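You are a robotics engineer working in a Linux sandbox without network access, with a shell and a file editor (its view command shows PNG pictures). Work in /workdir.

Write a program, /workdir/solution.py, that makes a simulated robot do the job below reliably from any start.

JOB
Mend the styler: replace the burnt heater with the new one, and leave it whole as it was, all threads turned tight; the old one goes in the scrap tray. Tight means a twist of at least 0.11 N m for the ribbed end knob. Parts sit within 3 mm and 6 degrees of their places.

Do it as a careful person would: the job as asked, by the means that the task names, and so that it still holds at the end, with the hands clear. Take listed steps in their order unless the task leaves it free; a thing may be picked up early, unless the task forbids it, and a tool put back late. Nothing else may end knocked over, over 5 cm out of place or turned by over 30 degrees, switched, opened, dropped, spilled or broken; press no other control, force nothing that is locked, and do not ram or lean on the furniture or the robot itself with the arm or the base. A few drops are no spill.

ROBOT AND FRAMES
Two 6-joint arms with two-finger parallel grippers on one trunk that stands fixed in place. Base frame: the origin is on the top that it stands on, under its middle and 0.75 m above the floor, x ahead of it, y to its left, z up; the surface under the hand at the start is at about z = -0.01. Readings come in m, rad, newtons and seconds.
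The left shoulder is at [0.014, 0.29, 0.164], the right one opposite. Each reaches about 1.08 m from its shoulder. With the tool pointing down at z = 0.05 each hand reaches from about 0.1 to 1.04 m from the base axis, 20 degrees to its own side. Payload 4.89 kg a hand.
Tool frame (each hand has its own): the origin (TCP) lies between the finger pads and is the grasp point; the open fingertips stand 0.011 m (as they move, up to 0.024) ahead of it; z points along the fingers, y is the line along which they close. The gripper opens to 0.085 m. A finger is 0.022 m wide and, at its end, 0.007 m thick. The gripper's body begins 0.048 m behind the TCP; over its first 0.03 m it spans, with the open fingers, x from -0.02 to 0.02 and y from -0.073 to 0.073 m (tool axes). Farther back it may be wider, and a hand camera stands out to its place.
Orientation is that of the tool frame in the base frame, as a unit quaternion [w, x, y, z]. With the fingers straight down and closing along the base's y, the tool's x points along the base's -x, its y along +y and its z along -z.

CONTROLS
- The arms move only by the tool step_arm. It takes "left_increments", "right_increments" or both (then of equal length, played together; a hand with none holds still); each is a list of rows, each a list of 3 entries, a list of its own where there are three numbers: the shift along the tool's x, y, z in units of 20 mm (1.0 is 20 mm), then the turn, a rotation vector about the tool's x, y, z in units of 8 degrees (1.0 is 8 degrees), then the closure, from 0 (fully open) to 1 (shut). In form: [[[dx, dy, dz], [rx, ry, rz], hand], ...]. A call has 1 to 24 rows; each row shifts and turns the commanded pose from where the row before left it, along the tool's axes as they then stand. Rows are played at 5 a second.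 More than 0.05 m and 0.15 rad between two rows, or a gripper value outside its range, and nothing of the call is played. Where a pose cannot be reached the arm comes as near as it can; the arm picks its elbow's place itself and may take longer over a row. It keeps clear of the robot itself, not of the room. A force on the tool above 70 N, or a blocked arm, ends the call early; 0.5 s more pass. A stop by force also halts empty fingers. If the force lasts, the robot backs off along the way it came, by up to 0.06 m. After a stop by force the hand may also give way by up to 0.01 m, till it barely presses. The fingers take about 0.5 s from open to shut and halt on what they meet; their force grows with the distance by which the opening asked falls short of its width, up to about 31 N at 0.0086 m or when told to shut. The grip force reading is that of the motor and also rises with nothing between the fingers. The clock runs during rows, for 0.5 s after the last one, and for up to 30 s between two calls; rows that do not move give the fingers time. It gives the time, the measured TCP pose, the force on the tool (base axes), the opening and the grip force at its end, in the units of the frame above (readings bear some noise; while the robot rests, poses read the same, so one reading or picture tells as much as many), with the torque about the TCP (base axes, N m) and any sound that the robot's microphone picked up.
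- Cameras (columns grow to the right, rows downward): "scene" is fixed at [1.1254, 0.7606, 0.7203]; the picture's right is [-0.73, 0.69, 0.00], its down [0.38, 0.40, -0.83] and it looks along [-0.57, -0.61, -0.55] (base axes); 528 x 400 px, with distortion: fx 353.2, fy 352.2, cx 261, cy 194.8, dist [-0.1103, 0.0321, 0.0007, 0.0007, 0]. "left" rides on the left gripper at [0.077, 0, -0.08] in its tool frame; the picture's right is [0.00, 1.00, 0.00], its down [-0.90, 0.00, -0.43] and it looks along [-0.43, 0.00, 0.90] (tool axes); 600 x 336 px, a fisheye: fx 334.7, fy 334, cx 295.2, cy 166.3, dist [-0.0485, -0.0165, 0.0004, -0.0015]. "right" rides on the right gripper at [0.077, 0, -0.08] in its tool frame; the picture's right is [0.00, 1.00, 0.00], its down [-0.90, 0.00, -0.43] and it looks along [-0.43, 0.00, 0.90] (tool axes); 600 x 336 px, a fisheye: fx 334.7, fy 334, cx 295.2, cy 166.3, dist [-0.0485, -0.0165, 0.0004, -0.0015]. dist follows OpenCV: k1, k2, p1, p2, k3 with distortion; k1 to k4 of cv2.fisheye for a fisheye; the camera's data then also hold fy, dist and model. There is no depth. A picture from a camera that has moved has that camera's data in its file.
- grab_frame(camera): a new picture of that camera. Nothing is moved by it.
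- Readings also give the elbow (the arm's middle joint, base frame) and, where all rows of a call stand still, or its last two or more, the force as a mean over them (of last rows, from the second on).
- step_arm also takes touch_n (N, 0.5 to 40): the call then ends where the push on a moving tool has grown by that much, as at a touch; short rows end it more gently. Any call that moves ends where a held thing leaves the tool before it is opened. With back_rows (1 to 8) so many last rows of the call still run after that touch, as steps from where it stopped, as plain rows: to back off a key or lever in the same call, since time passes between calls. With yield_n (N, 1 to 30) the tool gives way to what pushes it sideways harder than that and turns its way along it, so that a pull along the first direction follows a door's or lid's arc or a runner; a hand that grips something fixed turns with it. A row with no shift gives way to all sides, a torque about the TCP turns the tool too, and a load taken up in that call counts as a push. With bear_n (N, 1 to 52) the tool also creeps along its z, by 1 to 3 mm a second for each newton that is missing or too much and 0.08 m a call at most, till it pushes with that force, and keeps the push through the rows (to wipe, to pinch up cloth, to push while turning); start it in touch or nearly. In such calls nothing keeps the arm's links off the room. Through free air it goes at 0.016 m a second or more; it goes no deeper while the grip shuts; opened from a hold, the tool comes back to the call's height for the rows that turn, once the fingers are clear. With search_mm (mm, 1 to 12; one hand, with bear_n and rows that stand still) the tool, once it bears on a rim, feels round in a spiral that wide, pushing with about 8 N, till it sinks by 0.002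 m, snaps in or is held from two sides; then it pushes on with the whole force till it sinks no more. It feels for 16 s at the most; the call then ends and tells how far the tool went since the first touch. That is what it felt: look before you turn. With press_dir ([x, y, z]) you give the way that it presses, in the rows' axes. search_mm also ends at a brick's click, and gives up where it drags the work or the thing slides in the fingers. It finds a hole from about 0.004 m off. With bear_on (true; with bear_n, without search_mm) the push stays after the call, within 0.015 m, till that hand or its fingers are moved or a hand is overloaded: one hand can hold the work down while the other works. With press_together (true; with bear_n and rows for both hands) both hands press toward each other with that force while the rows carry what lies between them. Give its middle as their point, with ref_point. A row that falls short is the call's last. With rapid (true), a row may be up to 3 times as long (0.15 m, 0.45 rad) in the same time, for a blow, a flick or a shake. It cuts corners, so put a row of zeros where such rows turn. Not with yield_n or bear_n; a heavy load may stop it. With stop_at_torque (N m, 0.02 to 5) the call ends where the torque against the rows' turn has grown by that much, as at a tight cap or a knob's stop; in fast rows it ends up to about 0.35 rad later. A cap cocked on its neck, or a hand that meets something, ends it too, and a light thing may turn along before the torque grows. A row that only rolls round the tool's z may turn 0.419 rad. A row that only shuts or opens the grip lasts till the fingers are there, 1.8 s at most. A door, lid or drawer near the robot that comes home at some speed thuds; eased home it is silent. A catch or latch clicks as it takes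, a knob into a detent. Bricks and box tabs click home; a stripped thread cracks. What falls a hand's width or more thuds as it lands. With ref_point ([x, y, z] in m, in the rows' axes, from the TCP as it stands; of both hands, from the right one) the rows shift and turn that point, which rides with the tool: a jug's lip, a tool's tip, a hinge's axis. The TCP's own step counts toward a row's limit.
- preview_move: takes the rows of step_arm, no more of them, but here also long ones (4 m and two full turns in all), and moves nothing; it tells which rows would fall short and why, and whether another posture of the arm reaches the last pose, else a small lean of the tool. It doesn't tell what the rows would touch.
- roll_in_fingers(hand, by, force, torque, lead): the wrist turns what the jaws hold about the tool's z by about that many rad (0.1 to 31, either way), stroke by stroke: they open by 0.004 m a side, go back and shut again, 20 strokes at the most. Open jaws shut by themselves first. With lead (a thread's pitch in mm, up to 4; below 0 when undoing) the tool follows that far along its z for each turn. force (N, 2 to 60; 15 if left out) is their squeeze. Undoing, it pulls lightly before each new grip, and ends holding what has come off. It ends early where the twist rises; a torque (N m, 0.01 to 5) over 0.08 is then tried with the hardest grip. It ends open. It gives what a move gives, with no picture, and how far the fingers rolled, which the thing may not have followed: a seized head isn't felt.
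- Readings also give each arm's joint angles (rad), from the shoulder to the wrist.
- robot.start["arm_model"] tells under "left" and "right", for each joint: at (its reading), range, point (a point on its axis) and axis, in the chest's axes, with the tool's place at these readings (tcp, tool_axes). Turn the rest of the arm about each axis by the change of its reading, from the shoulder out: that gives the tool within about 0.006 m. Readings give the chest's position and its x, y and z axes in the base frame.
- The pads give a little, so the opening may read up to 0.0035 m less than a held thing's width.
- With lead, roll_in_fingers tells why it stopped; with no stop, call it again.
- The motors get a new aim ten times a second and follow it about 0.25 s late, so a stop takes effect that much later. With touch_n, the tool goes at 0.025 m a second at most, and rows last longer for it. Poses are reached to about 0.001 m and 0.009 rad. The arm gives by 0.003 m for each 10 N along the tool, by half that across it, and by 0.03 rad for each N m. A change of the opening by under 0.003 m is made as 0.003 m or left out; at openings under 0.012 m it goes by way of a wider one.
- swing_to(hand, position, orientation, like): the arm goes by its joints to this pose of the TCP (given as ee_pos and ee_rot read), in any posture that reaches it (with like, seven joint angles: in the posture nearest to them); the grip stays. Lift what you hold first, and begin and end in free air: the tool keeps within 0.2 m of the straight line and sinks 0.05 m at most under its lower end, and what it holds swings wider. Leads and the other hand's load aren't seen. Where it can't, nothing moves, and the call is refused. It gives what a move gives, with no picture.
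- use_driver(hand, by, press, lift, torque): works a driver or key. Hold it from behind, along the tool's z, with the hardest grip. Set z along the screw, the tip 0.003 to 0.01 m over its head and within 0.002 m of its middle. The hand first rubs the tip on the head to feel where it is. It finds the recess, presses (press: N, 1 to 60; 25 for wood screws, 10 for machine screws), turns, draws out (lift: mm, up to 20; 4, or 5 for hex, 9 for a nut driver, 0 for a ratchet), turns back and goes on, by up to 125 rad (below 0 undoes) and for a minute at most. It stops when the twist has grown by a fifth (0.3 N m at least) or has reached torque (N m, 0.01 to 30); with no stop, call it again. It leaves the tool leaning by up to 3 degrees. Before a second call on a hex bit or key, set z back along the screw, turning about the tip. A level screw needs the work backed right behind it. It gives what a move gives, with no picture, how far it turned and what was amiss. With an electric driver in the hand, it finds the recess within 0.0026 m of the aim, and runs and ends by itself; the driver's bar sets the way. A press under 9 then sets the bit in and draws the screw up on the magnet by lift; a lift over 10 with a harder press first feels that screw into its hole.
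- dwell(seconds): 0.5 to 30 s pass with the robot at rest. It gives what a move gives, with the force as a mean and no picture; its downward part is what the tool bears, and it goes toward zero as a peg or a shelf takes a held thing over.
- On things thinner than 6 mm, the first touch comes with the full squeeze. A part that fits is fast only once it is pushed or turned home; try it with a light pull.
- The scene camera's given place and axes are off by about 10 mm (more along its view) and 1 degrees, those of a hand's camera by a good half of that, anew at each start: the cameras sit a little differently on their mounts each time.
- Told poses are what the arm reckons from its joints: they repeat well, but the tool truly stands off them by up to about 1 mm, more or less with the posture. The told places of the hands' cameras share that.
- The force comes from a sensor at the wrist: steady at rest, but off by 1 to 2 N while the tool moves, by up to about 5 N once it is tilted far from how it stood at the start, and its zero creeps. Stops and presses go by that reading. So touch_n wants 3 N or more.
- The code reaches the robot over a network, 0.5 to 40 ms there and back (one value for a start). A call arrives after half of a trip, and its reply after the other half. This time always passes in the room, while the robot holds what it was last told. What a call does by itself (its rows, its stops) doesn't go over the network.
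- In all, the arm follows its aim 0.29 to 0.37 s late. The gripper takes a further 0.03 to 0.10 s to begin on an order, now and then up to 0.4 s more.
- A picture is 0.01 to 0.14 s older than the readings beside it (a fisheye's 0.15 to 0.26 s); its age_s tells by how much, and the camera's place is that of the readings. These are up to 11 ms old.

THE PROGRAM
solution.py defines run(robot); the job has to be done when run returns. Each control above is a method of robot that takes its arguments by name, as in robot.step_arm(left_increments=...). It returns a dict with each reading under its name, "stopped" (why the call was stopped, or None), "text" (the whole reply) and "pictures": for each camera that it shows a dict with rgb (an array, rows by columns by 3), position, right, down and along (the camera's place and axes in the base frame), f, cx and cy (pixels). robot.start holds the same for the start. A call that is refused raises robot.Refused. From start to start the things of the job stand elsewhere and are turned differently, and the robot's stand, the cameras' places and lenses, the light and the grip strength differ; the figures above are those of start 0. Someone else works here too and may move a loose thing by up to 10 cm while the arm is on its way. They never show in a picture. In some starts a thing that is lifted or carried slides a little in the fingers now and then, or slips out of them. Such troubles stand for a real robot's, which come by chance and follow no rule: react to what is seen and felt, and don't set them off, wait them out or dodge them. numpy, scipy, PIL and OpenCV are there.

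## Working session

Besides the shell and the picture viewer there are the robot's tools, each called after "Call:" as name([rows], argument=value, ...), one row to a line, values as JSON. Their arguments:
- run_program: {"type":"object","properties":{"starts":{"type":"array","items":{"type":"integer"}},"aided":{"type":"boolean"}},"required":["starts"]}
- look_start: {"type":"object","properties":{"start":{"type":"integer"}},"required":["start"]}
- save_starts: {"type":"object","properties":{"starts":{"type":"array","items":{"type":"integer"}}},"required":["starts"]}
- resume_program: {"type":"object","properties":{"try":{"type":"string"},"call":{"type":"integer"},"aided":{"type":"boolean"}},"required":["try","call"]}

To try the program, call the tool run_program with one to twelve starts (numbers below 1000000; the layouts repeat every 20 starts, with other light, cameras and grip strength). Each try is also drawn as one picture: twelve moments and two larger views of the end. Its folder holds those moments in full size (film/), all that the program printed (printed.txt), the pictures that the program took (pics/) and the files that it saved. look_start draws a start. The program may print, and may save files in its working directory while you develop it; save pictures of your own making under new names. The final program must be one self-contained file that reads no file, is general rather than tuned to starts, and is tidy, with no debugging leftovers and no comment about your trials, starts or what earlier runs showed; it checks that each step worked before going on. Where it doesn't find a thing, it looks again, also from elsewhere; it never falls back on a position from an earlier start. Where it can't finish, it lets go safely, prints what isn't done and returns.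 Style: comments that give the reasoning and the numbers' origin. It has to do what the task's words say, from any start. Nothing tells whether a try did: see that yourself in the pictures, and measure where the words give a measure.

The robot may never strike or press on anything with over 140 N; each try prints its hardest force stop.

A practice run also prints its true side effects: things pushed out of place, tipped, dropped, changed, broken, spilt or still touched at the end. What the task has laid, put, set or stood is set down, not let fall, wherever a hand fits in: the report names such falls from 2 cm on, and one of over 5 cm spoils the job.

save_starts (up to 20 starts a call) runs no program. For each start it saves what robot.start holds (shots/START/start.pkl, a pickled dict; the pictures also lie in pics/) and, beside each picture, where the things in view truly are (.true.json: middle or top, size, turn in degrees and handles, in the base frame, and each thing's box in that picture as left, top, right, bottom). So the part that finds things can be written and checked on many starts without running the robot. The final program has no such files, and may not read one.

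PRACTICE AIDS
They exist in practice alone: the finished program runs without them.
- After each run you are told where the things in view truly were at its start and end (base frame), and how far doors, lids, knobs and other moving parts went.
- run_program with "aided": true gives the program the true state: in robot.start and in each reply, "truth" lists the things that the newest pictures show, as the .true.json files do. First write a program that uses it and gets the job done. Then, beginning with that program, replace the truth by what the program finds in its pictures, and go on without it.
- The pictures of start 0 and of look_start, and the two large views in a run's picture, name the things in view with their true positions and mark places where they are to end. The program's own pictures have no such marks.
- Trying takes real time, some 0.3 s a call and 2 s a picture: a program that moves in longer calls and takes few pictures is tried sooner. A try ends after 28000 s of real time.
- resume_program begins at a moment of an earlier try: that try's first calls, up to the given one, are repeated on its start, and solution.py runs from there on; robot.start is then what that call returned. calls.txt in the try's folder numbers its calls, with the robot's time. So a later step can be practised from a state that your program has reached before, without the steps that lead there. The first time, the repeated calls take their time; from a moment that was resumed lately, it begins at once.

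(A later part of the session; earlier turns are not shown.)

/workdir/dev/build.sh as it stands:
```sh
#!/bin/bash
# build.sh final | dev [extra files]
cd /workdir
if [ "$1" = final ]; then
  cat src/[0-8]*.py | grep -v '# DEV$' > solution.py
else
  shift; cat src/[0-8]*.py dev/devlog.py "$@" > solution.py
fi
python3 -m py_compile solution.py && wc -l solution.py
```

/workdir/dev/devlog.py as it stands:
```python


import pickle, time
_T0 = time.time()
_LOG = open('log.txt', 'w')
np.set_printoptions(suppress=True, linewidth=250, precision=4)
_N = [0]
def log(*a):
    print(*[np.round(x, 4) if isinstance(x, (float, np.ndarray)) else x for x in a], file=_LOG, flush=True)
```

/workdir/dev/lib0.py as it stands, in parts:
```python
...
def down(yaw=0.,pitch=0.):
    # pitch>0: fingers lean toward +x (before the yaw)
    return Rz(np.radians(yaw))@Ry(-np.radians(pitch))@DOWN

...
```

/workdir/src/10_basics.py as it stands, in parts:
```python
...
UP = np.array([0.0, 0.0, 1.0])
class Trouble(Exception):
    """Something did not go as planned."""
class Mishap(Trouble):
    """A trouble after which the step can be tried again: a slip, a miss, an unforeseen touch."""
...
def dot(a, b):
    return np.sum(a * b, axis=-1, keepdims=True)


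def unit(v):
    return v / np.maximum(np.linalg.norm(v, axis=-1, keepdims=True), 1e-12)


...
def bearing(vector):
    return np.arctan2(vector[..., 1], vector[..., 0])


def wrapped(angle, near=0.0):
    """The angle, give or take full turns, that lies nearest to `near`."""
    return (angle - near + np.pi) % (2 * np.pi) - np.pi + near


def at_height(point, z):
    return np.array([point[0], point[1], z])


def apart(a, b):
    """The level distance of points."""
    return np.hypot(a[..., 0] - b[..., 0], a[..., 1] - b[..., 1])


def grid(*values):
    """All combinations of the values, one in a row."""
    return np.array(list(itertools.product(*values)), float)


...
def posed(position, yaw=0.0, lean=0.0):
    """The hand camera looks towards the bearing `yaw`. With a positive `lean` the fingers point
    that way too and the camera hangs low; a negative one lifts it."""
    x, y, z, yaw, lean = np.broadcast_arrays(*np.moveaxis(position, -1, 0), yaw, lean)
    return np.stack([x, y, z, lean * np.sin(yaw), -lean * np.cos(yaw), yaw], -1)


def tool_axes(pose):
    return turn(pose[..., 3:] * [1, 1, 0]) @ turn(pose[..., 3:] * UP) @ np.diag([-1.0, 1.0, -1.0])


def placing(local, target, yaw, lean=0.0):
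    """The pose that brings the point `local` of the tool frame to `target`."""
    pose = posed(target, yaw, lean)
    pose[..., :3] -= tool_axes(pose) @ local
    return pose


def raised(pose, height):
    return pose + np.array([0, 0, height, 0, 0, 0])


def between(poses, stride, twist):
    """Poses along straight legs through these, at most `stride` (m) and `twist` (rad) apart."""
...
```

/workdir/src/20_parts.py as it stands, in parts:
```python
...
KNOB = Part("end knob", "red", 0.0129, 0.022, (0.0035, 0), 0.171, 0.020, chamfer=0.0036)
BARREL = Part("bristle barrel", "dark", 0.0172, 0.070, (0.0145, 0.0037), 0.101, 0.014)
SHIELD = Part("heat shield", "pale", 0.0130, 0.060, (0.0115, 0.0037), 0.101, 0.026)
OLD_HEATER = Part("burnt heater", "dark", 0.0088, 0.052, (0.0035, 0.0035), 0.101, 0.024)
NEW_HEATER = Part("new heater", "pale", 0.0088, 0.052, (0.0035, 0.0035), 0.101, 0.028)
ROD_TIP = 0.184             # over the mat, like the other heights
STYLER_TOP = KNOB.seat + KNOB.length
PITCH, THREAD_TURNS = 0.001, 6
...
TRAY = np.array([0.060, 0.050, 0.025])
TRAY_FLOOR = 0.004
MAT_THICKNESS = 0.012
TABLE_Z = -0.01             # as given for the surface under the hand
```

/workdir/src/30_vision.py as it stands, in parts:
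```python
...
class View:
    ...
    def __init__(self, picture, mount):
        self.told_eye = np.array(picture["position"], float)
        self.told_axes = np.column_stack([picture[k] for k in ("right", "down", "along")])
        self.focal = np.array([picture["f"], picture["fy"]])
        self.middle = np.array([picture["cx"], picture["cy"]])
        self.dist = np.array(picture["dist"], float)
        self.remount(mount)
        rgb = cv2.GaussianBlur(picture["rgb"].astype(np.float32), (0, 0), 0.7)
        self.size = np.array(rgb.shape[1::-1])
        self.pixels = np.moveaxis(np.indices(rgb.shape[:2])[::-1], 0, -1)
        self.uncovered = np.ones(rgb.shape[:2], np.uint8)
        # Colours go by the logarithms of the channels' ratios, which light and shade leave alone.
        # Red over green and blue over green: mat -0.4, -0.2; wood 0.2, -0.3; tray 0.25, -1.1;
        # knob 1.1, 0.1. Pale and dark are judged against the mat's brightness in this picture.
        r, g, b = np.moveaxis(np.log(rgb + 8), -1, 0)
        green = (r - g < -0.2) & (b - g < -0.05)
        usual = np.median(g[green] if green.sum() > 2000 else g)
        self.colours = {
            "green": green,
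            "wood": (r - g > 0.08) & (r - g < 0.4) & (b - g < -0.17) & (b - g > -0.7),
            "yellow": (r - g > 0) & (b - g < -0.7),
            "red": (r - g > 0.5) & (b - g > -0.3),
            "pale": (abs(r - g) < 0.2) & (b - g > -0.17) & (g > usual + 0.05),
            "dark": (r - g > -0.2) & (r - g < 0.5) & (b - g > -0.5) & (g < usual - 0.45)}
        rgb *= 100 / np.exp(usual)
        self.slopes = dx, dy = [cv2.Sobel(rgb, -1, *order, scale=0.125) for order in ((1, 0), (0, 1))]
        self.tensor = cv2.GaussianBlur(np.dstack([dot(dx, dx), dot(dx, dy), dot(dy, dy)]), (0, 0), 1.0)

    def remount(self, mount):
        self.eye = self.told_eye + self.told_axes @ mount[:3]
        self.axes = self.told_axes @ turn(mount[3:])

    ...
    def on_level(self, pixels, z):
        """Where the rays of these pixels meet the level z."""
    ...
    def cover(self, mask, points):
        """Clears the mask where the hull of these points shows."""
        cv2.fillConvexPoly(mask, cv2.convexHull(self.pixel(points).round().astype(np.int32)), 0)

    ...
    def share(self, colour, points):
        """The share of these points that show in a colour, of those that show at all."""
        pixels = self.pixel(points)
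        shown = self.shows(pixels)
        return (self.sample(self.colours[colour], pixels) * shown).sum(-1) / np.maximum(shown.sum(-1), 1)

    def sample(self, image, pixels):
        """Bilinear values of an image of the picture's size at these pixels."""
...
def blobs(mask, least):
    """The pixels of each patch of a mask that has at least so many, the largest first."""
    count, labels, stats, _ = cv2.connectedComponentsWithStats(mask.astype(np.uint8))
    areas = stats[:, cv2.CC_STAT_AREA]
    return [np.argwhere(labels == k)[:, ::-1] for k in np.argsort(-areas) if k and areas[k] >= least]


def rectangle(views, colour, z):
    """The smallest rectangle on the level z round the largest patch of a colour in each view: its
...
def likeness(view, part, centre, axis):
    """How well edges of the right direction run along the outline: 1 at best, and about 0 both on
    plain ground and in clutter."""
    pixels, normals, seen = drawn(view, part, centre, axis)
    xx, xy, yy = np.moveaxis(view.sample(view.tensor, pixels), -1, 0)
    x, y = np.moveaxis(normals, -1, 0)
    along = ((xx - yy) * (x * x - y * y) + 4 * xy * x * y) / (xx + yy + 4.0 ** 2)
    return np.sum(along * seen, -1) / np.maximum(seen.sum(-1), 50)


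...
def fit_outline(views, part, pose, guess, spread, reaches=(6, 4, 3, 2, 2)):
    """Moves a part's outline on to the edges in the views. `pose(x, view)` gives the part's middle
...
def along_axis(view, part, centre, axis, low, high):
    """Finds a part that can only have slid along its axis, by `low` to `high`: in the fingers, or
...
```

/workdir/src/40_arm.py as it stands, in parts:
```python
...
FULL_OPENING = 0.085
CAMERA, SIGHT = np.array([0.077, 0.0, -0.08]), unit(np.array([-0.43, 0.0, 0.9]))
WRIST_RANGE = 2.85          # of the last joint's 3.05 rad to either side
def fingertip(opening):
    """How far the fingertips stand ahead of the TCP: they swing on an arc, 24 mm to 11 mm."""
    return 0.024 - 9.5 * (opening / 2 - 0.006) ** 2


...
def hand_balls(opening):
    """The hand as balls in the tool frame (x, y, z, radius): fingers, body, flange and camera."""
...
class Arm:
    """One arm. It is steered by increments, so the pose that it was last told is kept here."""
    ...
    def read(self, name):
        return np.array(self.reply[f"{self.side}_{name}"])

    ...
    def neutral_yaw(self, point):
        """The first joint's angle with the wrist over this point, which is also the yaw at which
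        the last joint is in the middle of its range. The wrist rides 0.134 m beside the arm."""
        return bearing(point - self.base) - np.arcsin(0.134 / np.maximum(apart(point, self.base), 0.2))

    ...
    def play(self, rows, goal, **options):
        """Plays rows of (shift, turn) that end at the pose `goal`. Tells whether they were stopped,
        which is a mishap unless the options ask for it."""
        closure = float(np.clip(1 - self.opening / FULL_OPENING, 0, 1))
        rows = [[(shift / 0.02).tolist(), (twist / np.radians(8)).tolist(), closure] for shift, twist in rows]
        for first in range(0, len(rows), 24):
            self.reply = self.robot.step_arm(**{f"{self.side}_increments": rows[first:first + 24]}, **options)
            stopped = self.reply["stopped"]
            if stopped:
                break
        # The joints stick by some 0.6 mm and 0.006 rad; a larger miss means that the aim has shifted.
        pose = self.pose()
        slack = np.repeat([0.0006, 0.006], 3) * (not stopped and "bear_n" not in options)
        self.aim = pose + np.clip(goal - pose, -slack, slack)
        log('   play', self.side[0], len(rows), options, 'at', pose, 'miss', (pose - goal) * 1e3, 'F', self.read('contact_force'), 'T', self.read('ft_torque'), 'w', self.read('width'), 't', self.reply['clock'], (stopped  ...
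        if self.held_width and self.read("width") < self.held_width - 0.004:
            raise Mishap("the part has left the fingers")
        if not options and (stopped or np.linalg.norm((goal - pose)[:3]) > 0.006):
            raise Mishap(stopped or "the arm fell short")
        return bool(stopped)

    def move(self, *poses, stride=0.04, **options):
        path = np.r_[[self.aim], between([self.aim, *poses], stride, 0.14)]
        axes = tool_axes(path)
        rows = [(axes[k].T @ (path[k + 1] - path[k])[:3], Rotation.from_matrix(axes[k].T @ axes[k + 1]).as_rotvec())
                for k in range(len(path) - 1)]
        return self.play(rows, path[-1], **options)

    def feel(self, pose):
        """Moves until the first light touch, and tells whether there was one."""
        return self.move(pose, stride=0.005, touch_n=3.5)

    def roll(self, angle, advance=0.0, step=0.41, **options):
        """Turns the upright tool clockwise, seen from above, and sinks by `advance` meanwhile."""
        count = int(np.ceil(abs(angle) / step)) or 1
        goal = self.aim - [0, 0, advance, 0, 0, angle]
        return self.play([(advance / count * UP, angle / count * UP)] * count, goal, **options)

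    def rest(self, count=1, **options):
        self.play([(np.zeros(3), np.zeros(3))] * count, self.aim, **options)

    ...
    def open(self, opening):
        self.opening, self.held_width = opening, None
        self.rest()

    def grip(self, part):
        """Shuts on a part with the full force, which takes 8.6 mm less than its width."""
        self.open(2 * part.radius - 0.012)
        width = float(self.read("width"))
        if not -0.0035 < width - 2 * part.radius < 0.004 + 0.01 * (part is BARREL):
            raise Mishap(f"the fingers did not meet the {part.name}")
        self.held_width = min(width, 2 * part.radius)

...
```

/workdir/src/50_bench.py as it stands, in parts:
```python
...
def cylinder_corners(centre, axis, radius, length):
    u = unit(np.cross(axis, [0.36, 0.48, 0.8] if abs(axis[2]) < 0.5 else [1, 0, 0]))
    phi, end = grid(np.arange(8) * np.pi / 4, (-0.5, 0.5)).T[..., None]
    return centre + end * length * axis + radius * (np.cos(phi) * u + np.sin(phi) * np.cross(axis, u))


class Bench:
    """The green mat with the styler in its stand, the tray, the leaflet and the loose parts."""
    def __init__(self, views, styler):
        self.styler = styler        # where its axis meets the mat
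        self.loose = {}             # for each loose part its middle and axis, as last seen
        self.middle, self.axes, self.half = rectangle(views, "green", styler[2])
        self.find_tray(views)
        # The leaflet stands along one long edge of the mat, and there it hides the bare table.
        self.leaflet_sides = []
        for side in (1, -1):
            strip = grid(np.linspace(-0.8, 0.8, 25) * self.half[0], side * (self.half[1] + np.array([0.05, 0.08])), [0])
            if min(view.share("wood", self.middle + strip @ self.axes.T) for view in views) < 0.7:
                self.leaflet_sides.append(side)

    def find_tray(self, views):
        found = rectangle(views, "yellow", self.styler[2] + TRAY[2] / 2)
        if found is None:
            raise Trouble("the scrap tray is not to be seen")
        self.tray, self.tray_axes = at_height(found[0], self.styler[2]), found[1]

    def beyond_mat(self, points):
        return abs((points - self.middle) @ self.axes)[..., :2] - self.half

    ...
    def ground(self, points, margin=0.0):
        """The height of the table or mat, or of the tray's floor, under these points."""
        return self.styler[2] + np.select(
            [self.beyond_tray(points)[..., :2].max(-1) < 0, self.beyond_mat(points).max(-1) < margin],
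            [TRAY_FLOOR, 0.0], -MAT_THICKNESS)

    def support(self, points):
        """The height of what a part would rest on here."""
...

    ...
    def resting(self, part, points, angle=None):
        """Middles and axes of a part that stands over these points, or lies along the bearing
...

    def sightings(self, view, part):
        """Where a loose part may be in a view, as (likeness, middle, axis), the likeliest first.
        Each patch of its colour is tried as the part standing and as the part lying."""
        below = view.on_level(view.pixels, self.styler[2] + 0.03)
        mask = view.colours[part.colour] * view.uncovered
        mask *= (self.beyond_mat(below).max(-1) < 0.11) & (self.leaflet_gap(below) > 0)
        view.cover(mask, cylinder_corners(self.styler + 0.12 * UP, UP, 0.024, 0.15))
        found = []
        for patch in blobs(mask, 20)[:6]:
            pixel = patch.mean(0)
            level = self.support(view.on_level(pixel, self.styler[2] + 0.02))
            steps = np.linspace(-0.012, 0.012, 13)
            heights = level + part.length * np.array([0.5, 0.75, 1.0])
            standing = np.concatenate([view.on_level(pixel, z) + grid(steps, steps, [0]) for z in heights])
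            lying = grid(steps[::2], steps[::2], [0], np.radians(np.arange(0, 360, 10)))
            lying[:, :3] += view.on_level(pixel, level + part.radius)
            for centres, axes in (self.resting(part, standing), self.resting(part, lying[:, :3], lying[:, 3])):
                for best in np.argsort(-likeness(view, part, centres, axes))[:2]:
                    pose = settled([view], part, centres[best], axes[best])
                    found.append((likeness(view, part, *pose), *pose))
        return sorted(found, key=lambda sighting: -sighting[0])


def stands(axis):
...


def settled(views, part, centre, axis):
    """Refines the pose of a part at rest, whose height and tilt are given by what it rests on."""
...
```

```bash
cd /workdir; python3 - <<'E'
s=open('/workdir/src/50_bench.py').read()
old=s[s.index('        below = view.on_level'):s.index("            steps = np.linspace")]
new='''        mask = view.colours[part.colour] * view.uncovered
        view.cover(mask, cylinder_corners(self.styler + 0.12 * UP, UP, 0.024, 0.15))
        found = []
        for patch in blobs(mask, 20):
            pixel = patch.mean(0)
            below = view.on_level(pixel, self.styler[2] + 0.02)
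            largest = 8 * part.radius * part.length * (view.focal[0] / np.linalg.norm(below - view.eye)) ** 2
            if len(patch) > largest or not self.within_search(below) or len(found) >= 24:
                continue
            level = self.support(below)
'''
s=s.replace(old,new)
s=s.replace('''    def sightings(self''','''    def within_search(self, point):
        """Parts are sought on the mat and on the table round it, but not on the leaflet."""
        across = (point - self.middle) @ self.axes[:, 1]
        return self.beyond_mat(point).max() < 0.12 and all(side * across < self.half[1] for side in self.leaflet_sides)

    def sightings(self''')
s=s.replace('''rectangle(views, "green", styler[2])
''','''rectangle(views, "green", styler[2])
        self.half += 0.003          # the blurred edge does not count as green
''')
open('/workdir/src/50_bench.py','w').write(s)
s=open('/workdir/src/30_vision.py').read()
s=s.replace("        self.pixels = np.moveaxis(np.indices(rgb.shape[:2])[::-1], 0, -1)\n","")
s=s.replace('''np.maximum(seen.sum(-1), 50)''','''np.maximum(seen.sum(-1), 60)''')
s+='''def grain(view, points, ways):
    """How steeply the picture changes at these points along these ways, in grey levels a pixel."""
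    pixels = view.pixel(points)
    x, y = unit(view.pixel(points + 1e-4 * ways) - pixels).T
    xx, xy, yy = view.sample(view.tensor, pixels).T
    return np.sqrt(np.mean(xx * x * x + 2 * xy * x * y + yy * y * y))


def upper_end_first(view, part, centre, axis):
    """Whether the axis runs from the part's foot to its top. The knob has a bore only in its foot.
    The others have a plain band at the top, and coil, windows or bristles down to the foot."""
    outward = unit(view.eye - centre - dot(view.eye - centre, axis) * axis)
    aside = np.cross(axis, outward)
    if part is KNOB:
        shown = np.sign(dot(view.eye - centre, axis))
        phi, radius = grid(np.arange(12) * np.pi / 6, (0.002, 0.003, 0.004)).T[..., None]
        spokes = np.cos(phi) * outward + np.sin(phi) * aside
        bore = grain(view, centre + shown * axis * part.length / 2 + radius * spokes, spokes)
        log('   bore', bore, 'shown', shown)  # DEV
        return (bore < 4) == (shown > 0)
    phi, inward = grid(np.linspace(-0.8, 0.8, 9), np.linspace(0.005, 0.011, 7)).T[..., None]
    side = centre + part.radius * (np.cos(phi) * outward + np.sin(phi) * aside)
    top, foot = (grain(view, side + end * (part.length / 2 - inward) * axis, axis) for end in (1, -1))
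    log('   grain top', top, 'foot', foot)  # DEV
    return top < foot


'''
open('/workdir/src/30_vision.py','w').write(s)
E
cat > src/60_hand.py <<'E'
# ---------------------------------------------------------------------------------------------
# Looking, fetching and setting down
# ---------------------------------------------------------------------------------------------

HOVER = 0.055       # over a grasp: the fingertips clear the part, and the camera has it in mid-picture
FOUND = 0.4         # parts score a likeness of 0.45 to 0.9 where they are
YAWS = np.linspace(-2.7, 2.7, 28)
LEANS = np.radians([-35, -25, -15, 0, 15, 25, 35])
STEEPEST = np.radians(66)   # leaning further, the gripper's body comes down on the mat


class Hand:
    """The working hand, with what it knows of the bench and of the part that it holds."""

    def __init__(self, robot):
        self.arm = Arm(robot, "right")
        self.mount = np.zeros(6)
        self.bench = None
        self.part = None            # the part held, with its middle and axis in the tool frame
        self.centre = self.axis = None

    def look(self):
        return self.arm.look(self.mount)

    def hold(self, part, centre, axis):
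        """Notes where the part sits in the fingers, which centre it and square it between them."""
        pose = self.arm.pose()
        axes = tool_axes(pose)
        self.part = part
        self.centre, self.axis = (centre - pose[:3]) @ axes * [1, 0, 1], unit(axis @ axes * [1, 0, 1])
        self.bench.loose.pop(part, None)

    def held(self):
        """The middle and axis of the part in the fingers, in the base frame."""
        pose = self.arm.pose()
        return pose[:3] + tool_axes(pose) @ self.centre, tool_axes(pose) @ self.axis

    def check_hold(self, view):
        """Measures how far a part that is held by its top has slid down in the fingers."""
        centre, axis, score = along_axis(view, self.part, *self.held(), -0.022, 0.008)
        log('   in hand', self.part.name, score, 'moved', (centre - self.held()[0]) * 1e3, 'axis', axis); truth(self.part, centre)  # DEV
        slid = np.linalg.norm(centre - self.held()[0]) > 0.0015
        if score > 0.3 and slid:
            self.hold(self.part, centre, axis)

    def let_go(self):
        self.arm.open(self.part.opening)
        self.part = None

    def clearance(self, poses, opening, without=None, more=np.zeros((0, 4))):
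        """The least gap at each pose between the arm, with `more` balls in the tool frame, and the
        things on the bench; -1 where the pose is out of reach or touches the ground."""
        reached, links = self.arm.links(poses)
        local = np.r_[hand_balls(opening), more]
        points = np.concatenate([poses[:, None, :3] + local[:, :3] @ tool_axes(poses).mT, links[..., :3]], 1)
        radii = np.r_[local[:, 3], links[0, :, 3]]
        aloft = points[..., 2] - radii > self.bench.ground(points, radii + 0.003) + 0.0005
        return np.where(reached & aloft.all(1), (self.bench.gap(points, without) - radii).min(1), -1)

    def ranked(self, poses, costs, opening, without=None, hover=HOVER, **more):
        """The indices of the poses that can be come at from above, the best first. Clearance counts
        up to 25 mm, and the costs are in the same unit."""
        gaps = self.clearance(poses, opening, without, **more)
        gaps[~self.arm.links(raised(poses, hover))[0]] = -1
        order = np.argsort(costs - np.minimum(gaps, 0.025))
        return order[gaps[order] > 0.0005]

    def via(self, pose, height):
        """The pose lifted to a height; where the arm is too short for that, it leans outwards."""
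        outward = np.cross(unit(at_height(pose - np.r_[self.arm.base, 0, 0, 0], 0)), UP)
        poses = raised(pose, max(height - pose[2], 0)) + np.outer(np.arange(5) * 0.15, np.r_[0, 0, 0, outward])
        return poses[np.argmax(self.arm.links(poses)[0])]

    def travel(self, goal):
        """Goes up, across and down, as low as leaves 20 mm round the arm and what it carries."""
        load = np.zeros((0, 4))
        if self.part:
            stations = self.centre + np.linspace(-0.4, 0.4, 5)[:, None] * self.part.length * self.axis
            load = np.c_[stations, np.full(5, self.part.radius)]
        routes = []
        for height in (0.0, 0.12, 0.16, 0.2, 0.24, 0.27, 0.3, 0.34):
            route = [self.arm.aim, self.via(self.arm.aim, height), self.via(goal, height), goal]
            gap = self.clearance(between(route[1:3], 0.01, 0.08), self.arm.opening, more=load).min()
            if gap > 0.005 and self.arm.links(between(route, 0.02, 0.1))[0][1:].all():
                routes.append((min(gap, 0.02), route))
        if not routes:
            raise Mishap("there is no free way for the arm")
        route = max(routes, key=lambda r: r[0])[1]
        self.arm.move(*[b for a, b in zip(route, route[1:]) if b is goal or not np.allclose(a, b)])

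    def look_at(self, target, distance, yaws=None, lean=-0.2, without=None):
        """A picture of a point from a place with a free line of sight, at one of the given yaws."""
        neutral = self.arm.neutral_yaw(target)
        yaws = neutral + YAWS if yaws is None else wrapped(np.asarray(yaws), neutral)
        yaw, tilt = grid(yaws, lean + np.array([0, -0.2, 0.2, 0.4, 0.6])).T
        poses = placing(CAMERA + distance * SIGHT, target, yaw, tilt)
        sight = CAMERA + np.arange(0.04, distance - 0.04, 0.015)[:, None] * SIGHT
        costs = 0.002 * abs(yaw - self.arm.aim[5]) + 0.02 * abs(tilt - lean)
        order = self.ranked(poses, costs, self.arm.opening, without, 0, more=np.c_[sight, np.full(len(sight), 0.01)])
        if not len(order):
            return None
        self.travel(poses[order[0]])
        return self.look()

    def inspect(self, part, near):
        """Looks down at a place, and again at the part if it is elsewhere in that picture."""
        for _ in range(3):
            view = self.look_at(near, 0.2, without=part)
            sightings = self.bench.sightings(view, part) if view else []
            log('  inspect', part.name, near, [(round(float(s[0]), 2), s[1].round(3).tolist(), stands(s[2])) for s in sightings[:1] + [s for s in sightings if stands(s[2]) != stands(sightings[0][2])][:1]])  # DEV
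            if not sightings or sightings[0][0] < FOUND:
                return False
            _, centre, axis = sightings[0]
            truth(part, centre)  # DEV
            self.bench.loose[part] = centre, axis
            if apart(centre, near) < 0.04:
                return True
            near = centre
        return False

    def locate(self, part):
        """Finds a loose part: where it was last seen, or else from stations all over the mat."""
        bench = self.bench
        if part in bench.loose and self.inspect(part, bench.loose[part][0]):
            return
        bench.loose.pop(part, None)
        self.arm.open(FULL_OPENING)
        for along, across, yaw in ((-0.3, 0, 0), (-0.1, -0.05, 0), (-0.1, 0, 2.8), (-0.08, -0.1, 1.2), (-0.4, 0, 0.3),
                                   (-0.1, 0.05, -1.5), (0, -0.1, 0.2)):
            station = posed(bench.middle + bench.axes @ [along, across, 0.3], yaw)
            self.travel(self.via(station, 0))
            for score, centre, axis in distinct(bench.sightings(self.look(), part))[:3]:
                log('  sighting', part.name, score, centre, axis)  # DEV
                if score > 0.3:
                    bench.loose[part] = centre, axis
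                    if self.inspect(part, centre):
                        return
                    del bench.loose[part]
        raise Trouble(f"the {part.name} is not to be found")

    def orient(self, part):
        """Tells a loose part's top from its foot, by a look at its side or, for the knob, its end."""
        centre, axis = self.bench.loose[part]
        if stands(axis):
            view = self.look_at(centre, 0.16, lean=0.0 if part is KNOB else 0.5, without=part)
        else:
            yaws = bearing(axis) + (0 if part is KNOB else np.pi / 2) + grid((0, np.pi), (-0.4, 0, 0.4)).sum(1)
            view = self.look_at(centre, 0.16, yaws, 0.4 if part is KNOB else -0.1, without=part)
        if view:
            centre, axis = settled([view], part, centre, axis)
            self.bench.loose[part] = centre, axis if upper_end_first(view, part, centre, axis) else -axis
            log('  orient', part.name, self.bench.loose[part]); truth(part, centre)  # DEV

    def pick(self, part, grasp):
        """Takes a loose part. `grasp(middle, axis)` gives the pose for that; it is worked out anew
        after a last look from right above, since the part may have been moved meanwhile."""
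        centre, axis = self.bench.loose[part]
        self.arm.opening = part.opening
        self.travel(raised(grasp(centre, axis), HOVER))
        view = self.look()
        centre, axis = settled([view], part, centre, axis)
        log('  pick', part.name, likeness(view, part, centre, axis), centre, axis); truth(part, centre)  # DEV
        if likeness(view, part, centre, axis) < 0.3:
            raise Mishap(f"the {part.name} is no longer there")
        self.close_on(part, grasp(centre, axis))
        self.hold(part, centre, axis)
        self.arm.move(raised(self.arm.aim, 0.04), stride=0.015)

    def close_on(self, part, pose):
        """Lowers the open fingers round a part, ready to stop at a touch, and grips it."""
        self.arm.move(at_pose_height(pose, self.arm.aim[2]))
        if self.arm.feel(pose) and self.arm.aim[2] > pose[2] + 0.003 and self.arm.feel(pose):
            if self.arm.aim[2] > pose[2] + 0.003:
                raise Mishap(f"the fingers came down on something near the {part.name}")
        self.arm.grip(part)

    def take_upright(self, part, yaw):
        """Takes a standing part by its top, at a yaw near the given one. Tells whether it could."""
        def grasp(centre, _, yaw):
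            return posed(centre + (part.length / 2 + fingertip(2 * part.radius) - part.depth) * UP, yaw)

        centre, axis = self.bench.loose[part]
        yaws = np.r_[yaw, self.arm.neutral_yaw(centre) + YAWS]
        order = self.ranked(grasp(centre, axis, yaws), 0.003 * abs(yaws - yaw), part.opening, part)
        if len(order):
            self.pick(part, lambda centre, axis: grasp(centre, axis, yaws[order[0]]))
        return len(order) > 0

    def carrying(self, part, held, spots, yaw, slant):
        """Poses that rest a part, held at (middle, axis) in the tool frame, on these spots. Its
        slant is 0 standing, and a quarter turn lying with its foot towards the bearing `yaw`."""
        height = part.length / 2 * abs(np.cos(slant)) + part.radius * abs(np.sin(slant))
        lean = slant - np.arctan2(held[1][0], -held[1][2])
        return placing(held[0], spots + np.multiply.outer(height, UP), yaw, lean)

    def rests(self, part, held, slant, yaws, shun=()):
        """Poses that set a part down on the mat between the robot and the styler, the best first:
        0.11 m from the other things leaves room for the open hand."""
        bench = self.bench
        steps = [np.arange(-half + 0.04, half - 0.035, 0.02) for half in bench.half]
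        spots = bench.middle + grid(*steps, [0]) @ bench.axes.T
        spots = spots[apart(spots, self.arm.base) < apart(bench.styler, self.arm.base) - 0.01]
        others = [centre for other, (centre, _) in bench.loose.items() if other is not part] + list(shun)
        room = np.min([apart(spots, bench.styler) - 0.03] + [apart(spots, other) for other in others], axis=0)
        costs = np.maximum(0.11 - room, 0) + 0.02 * apart(spots, bench.styler)
        index, yaw = grid(np.argsort(costs)[:60], yaws).T
        index = index.astype(int)
        poses = self.carrying(part, held, spots[index], yaw, np.full(len(yaw), slant))
        return poses[self.ranked(poses, costs[index] + 0.002 * abs(yaw - self.arm.aim[5]), part.opening, part)]

    def lower(self, pose):
        """Lowers the part from above this pose until it rests, and lets it go."""
        self.arm.move(raised(pose, 0.02))
        for _ in range(3):      # a touch that comes too soon may be no more than the sensor's noise
            if not self.arm.feel(raised(pose, -0.008)) or self.arm.aim[2] < pose[2] + 0.003:
                break
        self.let_go()
        self.arm.move(raised(self.arm.aim, HOVER), stride=0.02)

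    def set_down(self, slant=0.0, yaws=None):
        """Sets the held part down on a spot of the mat that is seen to be free."""
        part, shun = self.part, []
        yaws = np.r_[self.arm.aim[5], self.arm.neutral_yaw(self.bench.styler) + YAWS] if yaws is None else yaws
        for _ in range(4):
            poses = self.rests(part, (self.centre, self.axis), slant, yaws, shun)
            if not len(poses):
                break
            spot = at_height(poses[0, :3] + tool_axes(poses[0]) @ self.centre, self.bench.styler[2])
            self.travel(raised(poses[0], 0.09))
            view = self.look()
            if self.axis[2] < -0.9:
                self.check_hold(view)
            # The held part hides some of the mat, so it is masked like the fingers.
            view.cover(view.uncovered, cylinder_corners(*self.held(), part.radius + 0.009, part.length + 0.006))
            around = spot + grid(*[np.linspace(-0.03, 0.03, 13)] * 2, [0])
            log('  set_down', part.name, spot, np.degrees(poses[0, 3:]), 'green', view.share("green", around))  # DEV
            if view.share("green", around) > 0.9 or len(shun) == 3:
                self.lower(self.carrying(part, (self.centre, self.axis), spot, poses[0, 5], slant))
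                self.bench.loose[part] = self.bench.resting(part, spot, poses[0, 5] + np.pi if slant else None)
                return
            shun.append(spot)
        raise Trouble(f"there is no room to set the {part.name} down")

    def turn_over(self, part):
        """One move towards having a part stand, top up, where the hand gets at it from above. A
        lying part is taken with the hand leaning one way and set down with it leaning the other;
        one that stands on its head is laid down like that first. A part that is hemmed in, or too
        far out, is only brought to a free spot."""
        centre, axis = self.bench.loose[part]
        neutral = self.arm.neutral_yaw(centre)

        def grasp(centre, axis, yaw, lean, ahead):
            """The pads take the axis `ahead` of the TCP, just above the part's middle."""
            if not stands(axis):
                yaw = yaw + wrapped(2 * (bearing(axis) - yaw)) / 2
            return placing(np.multiply.outer(ahead, UP), centre + 0.003 * axis, yaw, lean)

        yaws = neutral + YAWS if stands(axis) else wrapped(bearing(axis) + np.array([0, np.pi]), neutral)
        options = grid(yaws, LEANS, (0.008, 0.012, 0.016, 0.0185, 0.0205))
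        poses = grasp(centre, axis, *options.T)
        order = self.ranked(poses, 0.3 * options[:, 2] + 0.004 * abs(options[:, 1]), part.opening, part)
        all_yaws = self.arm.neutral_yaw(self.bench.styler) + YAWS
        for slant, k in itertools.product((0.0, np.pi / 2, -np.pi / 2), order):
            axes = tool_axes(poses[k])
            held = (centre - poses[k, :3]) @ axes, axis @ axes
            lean = slant - np.arctan2(held[1][0], -held[1][2])
            if abs(lean) < STEEPEST and len(self.rests(part, held, slant, all_yaws)):
                log('  turn_over', part.name, np.degrees(options[k, :2]), options[k, 2], 'to', np.degrees(slant), np.degrees(lean))  # DEV
                self.pick(part, lambda centre, axis: grasp(centre, axis, *options[k]))
                self.set_down(slant, all_yaws)
                return
        raise Trouble(f"the hand cannot get at the {part.name}")

    def recover(self):
        """Clears the hand upwards after a mishap. A part that it still holds is set down."""
        if self.part and self.arm.read("width") > 2 * self.part.radius - 0.004:
            self.arm.move(self.via(self.arm.aim, self.bench.styler[2] + 0.27), stride=0.02)
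            if self.axis[2] < -0.8:
                self.set_down()
            else:
                self.set_down(np.copysign(np.pi / 2, self.axis[0]))
        else:
            self.part = None
            self.arm.open(min(self.arm.read("width") + 0.025, FULL_OPENING))
            self.arm.move(self.via(self.arm.aim, min(self.arm.aim[2] + 0.07, 0.28)), stride=0.02)


def at_pose_height(pose, z):
    return raised(pose, z - pose[2])


def distinct(sightings):
    """The likeliest sighting at each place."""
    return [s for k, s in enumerate(sightings) if all(apart(s[1], t[1]) > 0.04 for t in sightings[:k])]


E
cat > src/70_job.py <<'E'
# ---------------------------------------------------------------------------------------------
# The job
# ---------------------------------------------------------------------------------------------

TIGHT = 0.22        # twice the 0.11 N m asked for, as the twist relaxes by about a third
TRIES = 5


class Repair(Hand):
    def __init__(self, robot):
        super().__init__(robot)
        self.robot = robot
        self.yaws = {}      # for each part that was taken off, the yaw that it was last held at
        self.sound = set()  # the parts that are known to stand top up

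    def find_styler(self):
        """Looks down from several places until two views agree on the red knob over the mat.
        Gives the views and the knob's middle."""
        z = TABLE_Z + MAT_THICKNESS + STYLER_TOP - KNOB.length / 2
        views, spots = [], []
        for x, y in ((0.4, -0.05), (0.62, -0.05), (0.52, -0.25), (0.5, 0.1), (0.3, -0.2)):
            self.arm.move(posed(np.array([x, y, 0.36])))
            views.append(self.look())
            mat = rectangle(views, "green", TABLE_Z + MAT_THICKNESS)
            reds = [views[-1].on_level(patch.mean(0), z) for patch in blobs(views[-1].colours["red"], 60)]
            spots.append([red for red in reds if mat and all(abs((red - mat[0]) @ mat[1])[:2] < mat[2])])
            # Red things at other heights, like the handle, fall on different spots in different views.
            pairs = [(a, b) for earlier in spots[:-1] for a in earlier for b in spots[-1]]
            a, b = min(pairs, key=lambda pair: apart(*pair), default=(UP, 1 + UP))
            log('styler?', a, b, len(pairs))  # DEV
            if apart(a, b) < 0.025 and rectangle(views, "yellow", 0):
                return views, (a + b) / 2
        raise Trouble("the styler and the tray are not to be seen")

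    def survey(self):
        """Finds the styler and the bench round it. The camera's mount is only known to some 6 mm and
        a degree, so it is fitted together with the knob's place, from views all round the knob."""
        Arm(self.robot, "left").move(posed(np.array([0.4, 0.42, 0.45])))     # out of the way
        overviews, knob = self.find_styler()
        neutral = self.arm.neutral_yaw(knob)
        views, middles = [], []
        for yaw, lean, distance, aside in ((-0.4, 0, 0.19, 0), (-0.4, 0.65, 0.15, 0), (-2.1, 0, 0.14, 0),
                                           (-0.4, 0, 0.15, -0.05), (-0.4, 0, 0.15, 0.05), (1.1, 0, 0.14, 0),
                                           (2.6, 0, 0.14, 0), (2.6, -0.5, 0.16, 0), (-0.4, 0, 0.13, 0)):
            pose = placing(CAMERA + distance * SIGHT + [0, aside, 0], knob + 0.011 * UP, neutral + yaw, lean)
            self.arm.move(self.via(pose, 0))
            view = self.look()
            patches = [patch.mean(0) for patch in blobs(view.colours["red"], 400)]
            middle = min(patches, key=lambda patch: np.linalg.norm(patch - view.pixel(knob)), default=None)
            if middle is not None and np.linalg.norm(middle - view.pixel(knob)) < 70:
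                views.append(view)
                middles.append(middle)
        if len(views) < 6:
            raise Trouble("the end knob is not to be seen from close by")

        def pose(x, view):
            view.remount(x[:6])
            return x[6:], UP

        guess, spread = np.r_[np.zeros(6), knob], np.repeat([0.006, 0.012, 0.02], 3)
        x = least_squares(lambda x: np.r_[np.ravel([view.pixel(pose(x, view)[0]) for view in views]) - np.ravel(middles),
                                          (x - guess) / spread], guess, x_scale=spread, loss="soft_l1").x
        x = fit_outline(views, KNOB, pose, x, spread)
        scores = [likeness(view, KNOB, *pose(x, view)) for view in views]
        log('calibrated', x[:3] * 1e3, np.degrees(x[3:6]), x[6:], np.array(scores)); truth(KNOB, x[6:])  # DEV
        if np.mean(scores) < FOUND:
            raise Trouble("the views of the end knob do not agree")
        self.mount = x[:6]
        for view in overviews:
            view.remount(self.mount)
        self.bench = Bench(overviews, x[6:] - (STYLER_TOP - KNOB.length / 2) * UP)
        log('bench', self.bench.middle, self.bench.half, self.bench.tray, self.bench.leaflet_sides)  # DEV

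    def attempts(self, step, *arguments):
        """Repeats a step until it tells that its aim is met, clearing the hand after each mishap."""
        for _ in range(TRIES):
            try:
                if step(*arguments):
                    return
            except Mishap as mishap:
                print(f"Trying again: {mishap}.")
                log('MISHAP', mishap)  # DEV
                self.sound.discard(self.part)
                self.recover()
        raise Trouble(f"{TRIES} tries were not enough")

    def stand_up(self, part):
        """Finds a loose part and tells whether it stands top up; if not, it is turned."""
        self.locate(part)
        if part not in self.sound or not stands(self.bench.loose[part][1]):
            self.orient(part)
        if self.bench.loose[part][1][2] > 0.8:
            self.sound.add(part)
            return True
        self.sound.discard(part)
        self.turn_over(part)
        return False

    def fetch(self, part):
        if not self.stand_up(part):
            return False
        if not self.take_upright(part, self.yaws.get(part, 0.0)):
            self.turn_over(part)
        return self.part is part

    def over_rod(self, part, yaw, lift=0.0):
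        """The pose that holds a mounted part by its top, `lift` above its seat."""
        height = part.seat + lift + part.length + fingertip(2 * part.radius) - part.depth
        return posed(self.bench.styler + height * UP, yaw)

    def height_on_rod(self, part):
        """Looks how far above its seat a part is on the rod; None if it is not on it."""
        self.arm.opening = max(self.arm.opening, part.opening)
        yaw = self.arm.aim[5] if apart(self.arm.aim, self.bench.styler) < 0.01 else 0.0
        pose = posed(self.bench.styler + (ROD_TIP + 0.06) * UP, yaw)
        self.arm.move(pose) if apart(self.arm.aim, pose) < 0.01 else self.travel(pose)
        seated = self.bench.styler + (part.seat + part.length / 2) * UP
        centre, _, score = along_axis(self.look(), part, seated, UP, -0.004, 0.03)
        log('  on rod', part.name, score, (centre - seated) * 1e3); truth(part, centre)  # DEV
        return centre[2] - seated[2] if score > 0.3 else None

    def unscrew(self):
        """Undoes the gripped knob, a stroke of nearly a full turn at a time. It is off the thread
        when it lifts alone: on it, the whole styler comes along, with its weight of 2.6 N."""
        arm, neutral, risen = self.arm, self.arm.neutral_yaw(self.bench.styler), 0.0
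        rise = 2 * WRIST_RANGE / (2 * np.pi) * PITCH
        for stroke in range(1, 2 * THREAD_TURNS + 3):
            arm.open(KNOB.opening)
            arm.roll(arm.aim[5] - neutral + WRIST_RANGE)
            unloaded = arm.weight() if stroke > THREAD_TURNS else None
            arm.move(self.over_rod(KNOB, neutral - WRIST_RANGE, risen))
            arm.grip(KNOB)
            arm.roll(-2 * WRIST_RANGE, -rise)
            risen = min(risen + rise, THREAD_TURNS * PITCH)
            if unloaded is not None:
                self.hold(KNOB, self.bench.styler + (KNOB.seat + risen + KNOB.length / 2) * UP, UP)
                self.part = None
                arm.move(raised(arm.aim, 0.004))
                weight = arm.weight() - unloaded
                log('  pull', stroke, weight)  # DEV
                if weight < 1.2:
                    self.part = KNOB
                    return
                arm.move(raised(arm.aim, -0.004))
        raise Trouble("the end knob does not come off")

    def take_off(self, part):
        """Takes a part off the rod and sets it down, on the mat or in the tray."""
        lift = self.height_on_rod(part)
        if lift is None and part in self.yaws:      # it has been lifted before, and was dropped
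            if part is not OLD_HEATER:
                self.locate(part)
            return True
        self.arm.opening = part.opening
        if part is KNOB:
            self.arm.move(self.over_rod(part, self.arm.aim[5]), stride=0.015)
            self.unscrew()
        else:
            self.close_on(part, self.over_rod(part, 0.0, lift if lift and lift > 0.004 else 0.0))
            self.hold(part, self.bench.styler + (part.seat + part.length / 2) * UP, UP)
        self.yaws[part] = 0.0
        # The foot is lifted 30 mm over the rod's tip, more than the part can slide and still be held.
        self.arm.move(self.over_rod(part, self.arm.aim[5], ROD_TIP + 0.03 - part.seat), stride=0.015)
        if part is OLD_HEATER:
            self.lay_in_tray()
        else:
            self.arm.roll(self.arm.aim[5])
            self.set_down()
            self.sound.add(part)
        return True

    def lay_in_tray(self):
        """The tray is beyond the reach of the upright hand. Leaning out also has the heater nearly
        lying when its foot touches the floor."""
        self.check_hold(self.look())
        floor = self.bench.tray + TRAY_FLOOR * UP
        yaw, slant = grid(bearing(floor - self.arm.base) + np.linspace(-0.6, 0.6, 13), np.radians([30, 36, 42, 48, 54])).T
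        poses = self.carrying(OLD_HEATER, (self.centre, self.axis), floor, yaw, slant)
        order = self.ranked(poses, -0.005 * slant, OLD_HEATER.opening)
        if not len(order):
            raise Trouble("the hand cannot get at the scrap tray")
        log('  tray', np.degrees([yaw[order[0]], slant[order[0]]]), self.clearance(poses[order[:1]], OLD_HEATER.opening))  # DEV
        self.travel(raised(poses[order[0]], HOVER))
        self.lower(poses[order[0]])

    def look_into_tray(self):
        """Finds the tray anew, and gives the share of its floor that something dark covers."""
        self.arm.opening = FULL_OPENING
        view = self.look_at(self.bench.tray, 0.3, lean=0.2)
        if view is None:
            raise Trouble("the scrap tray is not to be seen")
        self.bench.find_tray([view])
        inside = grid(*[np.linspace(-0.85, 0.85, 30) * half for half in TRAY[:2]], [0.013])
        log('  tray at', self.bench.tray, 'dark', view.share("dark", self.bench.tray + inside @ self.bench.tray_axes.T))  # DEV
        return view.share("dark", self.bench.tray + inside @ self.bench.tray_axes.T)

    def scrap(self):
        """Sees that the burnt heater lies in the tray, of whose floor it covers a tenth."""
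        if self.look_into_tray() > 0.025:
            return True
        self.attempts(self.fetch, OLD_HEATER)
        self.lay_in_tray()
        return False

    def thread_on(self, part, lift=0.0):
        """Lowers the held part over the rod until it rests `lift` above its seat."""
        arm, yaw = self.arm, self.arm.aim[5] if part in (BARREL, SHIELD) else 0.0

        def with_foot_at(height):
            return self.carrying(part, (self.centre, self.axis), self.bench.styler + height * UP, yaw, 0.0)

        self.travel(with_foot_at(ROD_TIP + 0.04))
        self.check_hold(self.look())
        arm.move(with_foot_at(ROD_TIP + 0.005))
        for _ in range(4):
            arm.feel(with_foot_at(part.seat + lift - 0.005))
            self.check_hold(self.look())
            short = arm.pose()[2] - with_foot_at(part.seat + lift)[2]
            log('  thread_on', part.name, 'short', short * 1e3, 'off', (self.held()[0] - self.bench.styler)[:2] * 1e3)  # DEV
            if short < 0.003:
                return
            arm.rest(3, bear_n=6, search_mm=4)
            log('  SEARCH', arm.reply['text'][-400:])  # DEV
        raise Mishap(f"the {part.name} does not go down the rod")

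    def put_on(self, part):
        """Puts a part on the rod, and tells whether it is seen to sit on its seat."""
        lift = self.height_on_rod(part) if part in self.tried else None
        if lift is not None and lift < 0.0025:
            return True
        self.tried.add(part)
        if lift is None:
            self.attempts(self.fetch, part)
        else:
            self.close_on(part, self.over_rod(part, self.arm.aim[5], lift))
            self.hold(part, self.bench.styler + (part.seat + lift + part.length / 2) * UP, UP)
            self.arm.move(self.over_rod(part, self.arm.aim[5], ROD_TIP + 0.03 - part.seat), stride=0.015)
        self.thread_on(part)
        self.let_go()
        return False

    def screw_on(self):
        """Puts the knob on the rod unless it is there, and turns it tight."""
        arm, neutral = self.arm, self.arm.neutral_yaw(self.bench.styler)
        lift = self.height_on_rod(KNOB) if KNOB in self.tried else None
        self.tried.add(KNOB)
        if lift is None:
            lift = THREAD_TURNS * PITCH
            self.attempts(self.fetch, KNOB)
            self.thread_on(KNOB, lift)
            self.let_go()
        for _ in range(2 * THREAD_TURNS + 2):
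            arm.open(KNOB.opening)
            arm.roll(arm.aim[5] - neutral - WRIST_RANGE)
            arm.move(self.over_rod(KNOB, neutral + WRIST_RANGE, max(lift, 0)))
            arm.grip(KNOB)
            # A stop comes a row or two late, so the last turn is made slowly. Strokes end short of
            # the wrist's range, which leaves room for the final twist.
            angle = 2 * WRIST_RANGE - 0.4
            advance = np.clip(lift, 0, angle / (2 * np.pi) * PITCH)
            lift -= advance
            if arm.roll(angle, advance, 0.15 if lift < 0.0005 else 0.3, stop_at_torque=0.08) and self.tighten():
                break
        else:
            raise Mishap("the end knob does not come tight")
        arm.open(KNOB.opening)
        lift = self.height_on_rod(KNOB)
        if lift is None or lift > 0.002:
            raise Trouble("the end knob is tight, but is not seen on its seat")
        return True

    def tighten(self):
        """Twists the gripped knob in small steps, and tells whether it came tight."""
        for _ in range(12):
            self.arm.roll(0.04)
            log('  twist', self.arm.read("ft_torque")[2])  # DEV
            if self.arm.read("ft_torque")[2] > TIGHT:
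                self.arm.roll(-0.07)    # the handle has turned by its play in the stand: turn it back
                return True
        return False

    def withdraw(self):
        """Sets down whatever is held and lifts the hand clear of everything."""
        if self.bench:
            self.recover()
            self.travel(posed(self.bench.styler + [-0.2, -0.05, 0.34]))


def run(robot):
    repair = Repair(robot)
    repair.tried = set()
    steps = [("find the styler", repair.survey),
             ("have the new heater standing ready", repair.attempts, repair.stand_up, NEW_HEATER)]
    steps += [(f"take the {part.name} off", repair.attempts, repair.take_off, part)
              for part in (KNOB, BARREL, SHIELD, OLD_HEATER)]
    steps += [("lay the burnt heater in the scrap tray", repair.attempts, repair.scrap)]
    steps += [(f"put the {part.name} on", repair.attempts, repair.put_on, part) for part in (NEW_HEATER, SHIELD, BARREL)]
    steps += [("screw the end knob tight", repair.attempts, repair.screw_on)]
    try:
        while steps:
            _, step, *arguments = steps[0]
            log('=====', _, 'real', round(time.time() - _T0))  # DEV
            step(*arguments)
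            steps.pop(0)
        print("The styler is mended.")
    except (Trouble, robot.Refused) as trouble:
        print(f"Giving up: {trouble}. Not done: {'; '.join(step[0] for step in steps)}.")
    try:
        repair.withdraw()
    except (Trouble, robot.Refused) as trouble:
        print(f"The hand could not be withdrawn: {trouble}.")
E
cat >> dev/devlog.py <<'E'
_TRUE = {}
_NAMES = {'end knob': 'ribbed end knob'}
def truth(part, centre):
    t = _TRUE.get(_NAMES.get(part.name, part.name))
    if t: log('      TRUE', part.name, 'err', ((centre - t['centre']) * 1e3).round(1), 'at', t['centre'], 'tilt', t['tilt'], 'yaw', t['yaw'])
class _Spy:
    def __init__(s, robot): s.r = robot; s.start = robot.start; s.Refused = robot.Refused; s.last = None
    def __getattr__(s, n):
        f = getattr(s.r, n)
        def g(**k):
            rep = f(**k)
            if n == 'grab_frame':
                _TRUE.clear()
                _N[0] += 1
                pic = rep['pictures'][k['camera']]
                pickle.dump((pic, rep.get('truth'), s.last), open(f'w{_N[0]:03d}.pkl', 'wb')); log('   pic', _N[0])
            else: s.last = {a: b for a, b in rep.items() if a != 'pictures'}
            _TRUE.update({t['name']: t for t in rep.get('truth', []) if 'centre' in t})
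            return rep
        return g
_look = Arm.look
def _look2(self, mount):
    np.save('mount.npy', mount); return _look(self, mount)
Arm.look = _look2
_run = run
def run(robot):
    _run(_Spy(robot)); log('END real', time.time() - _T0)
E
dev/build.sh dev
```

```text
1299 solution.py
```

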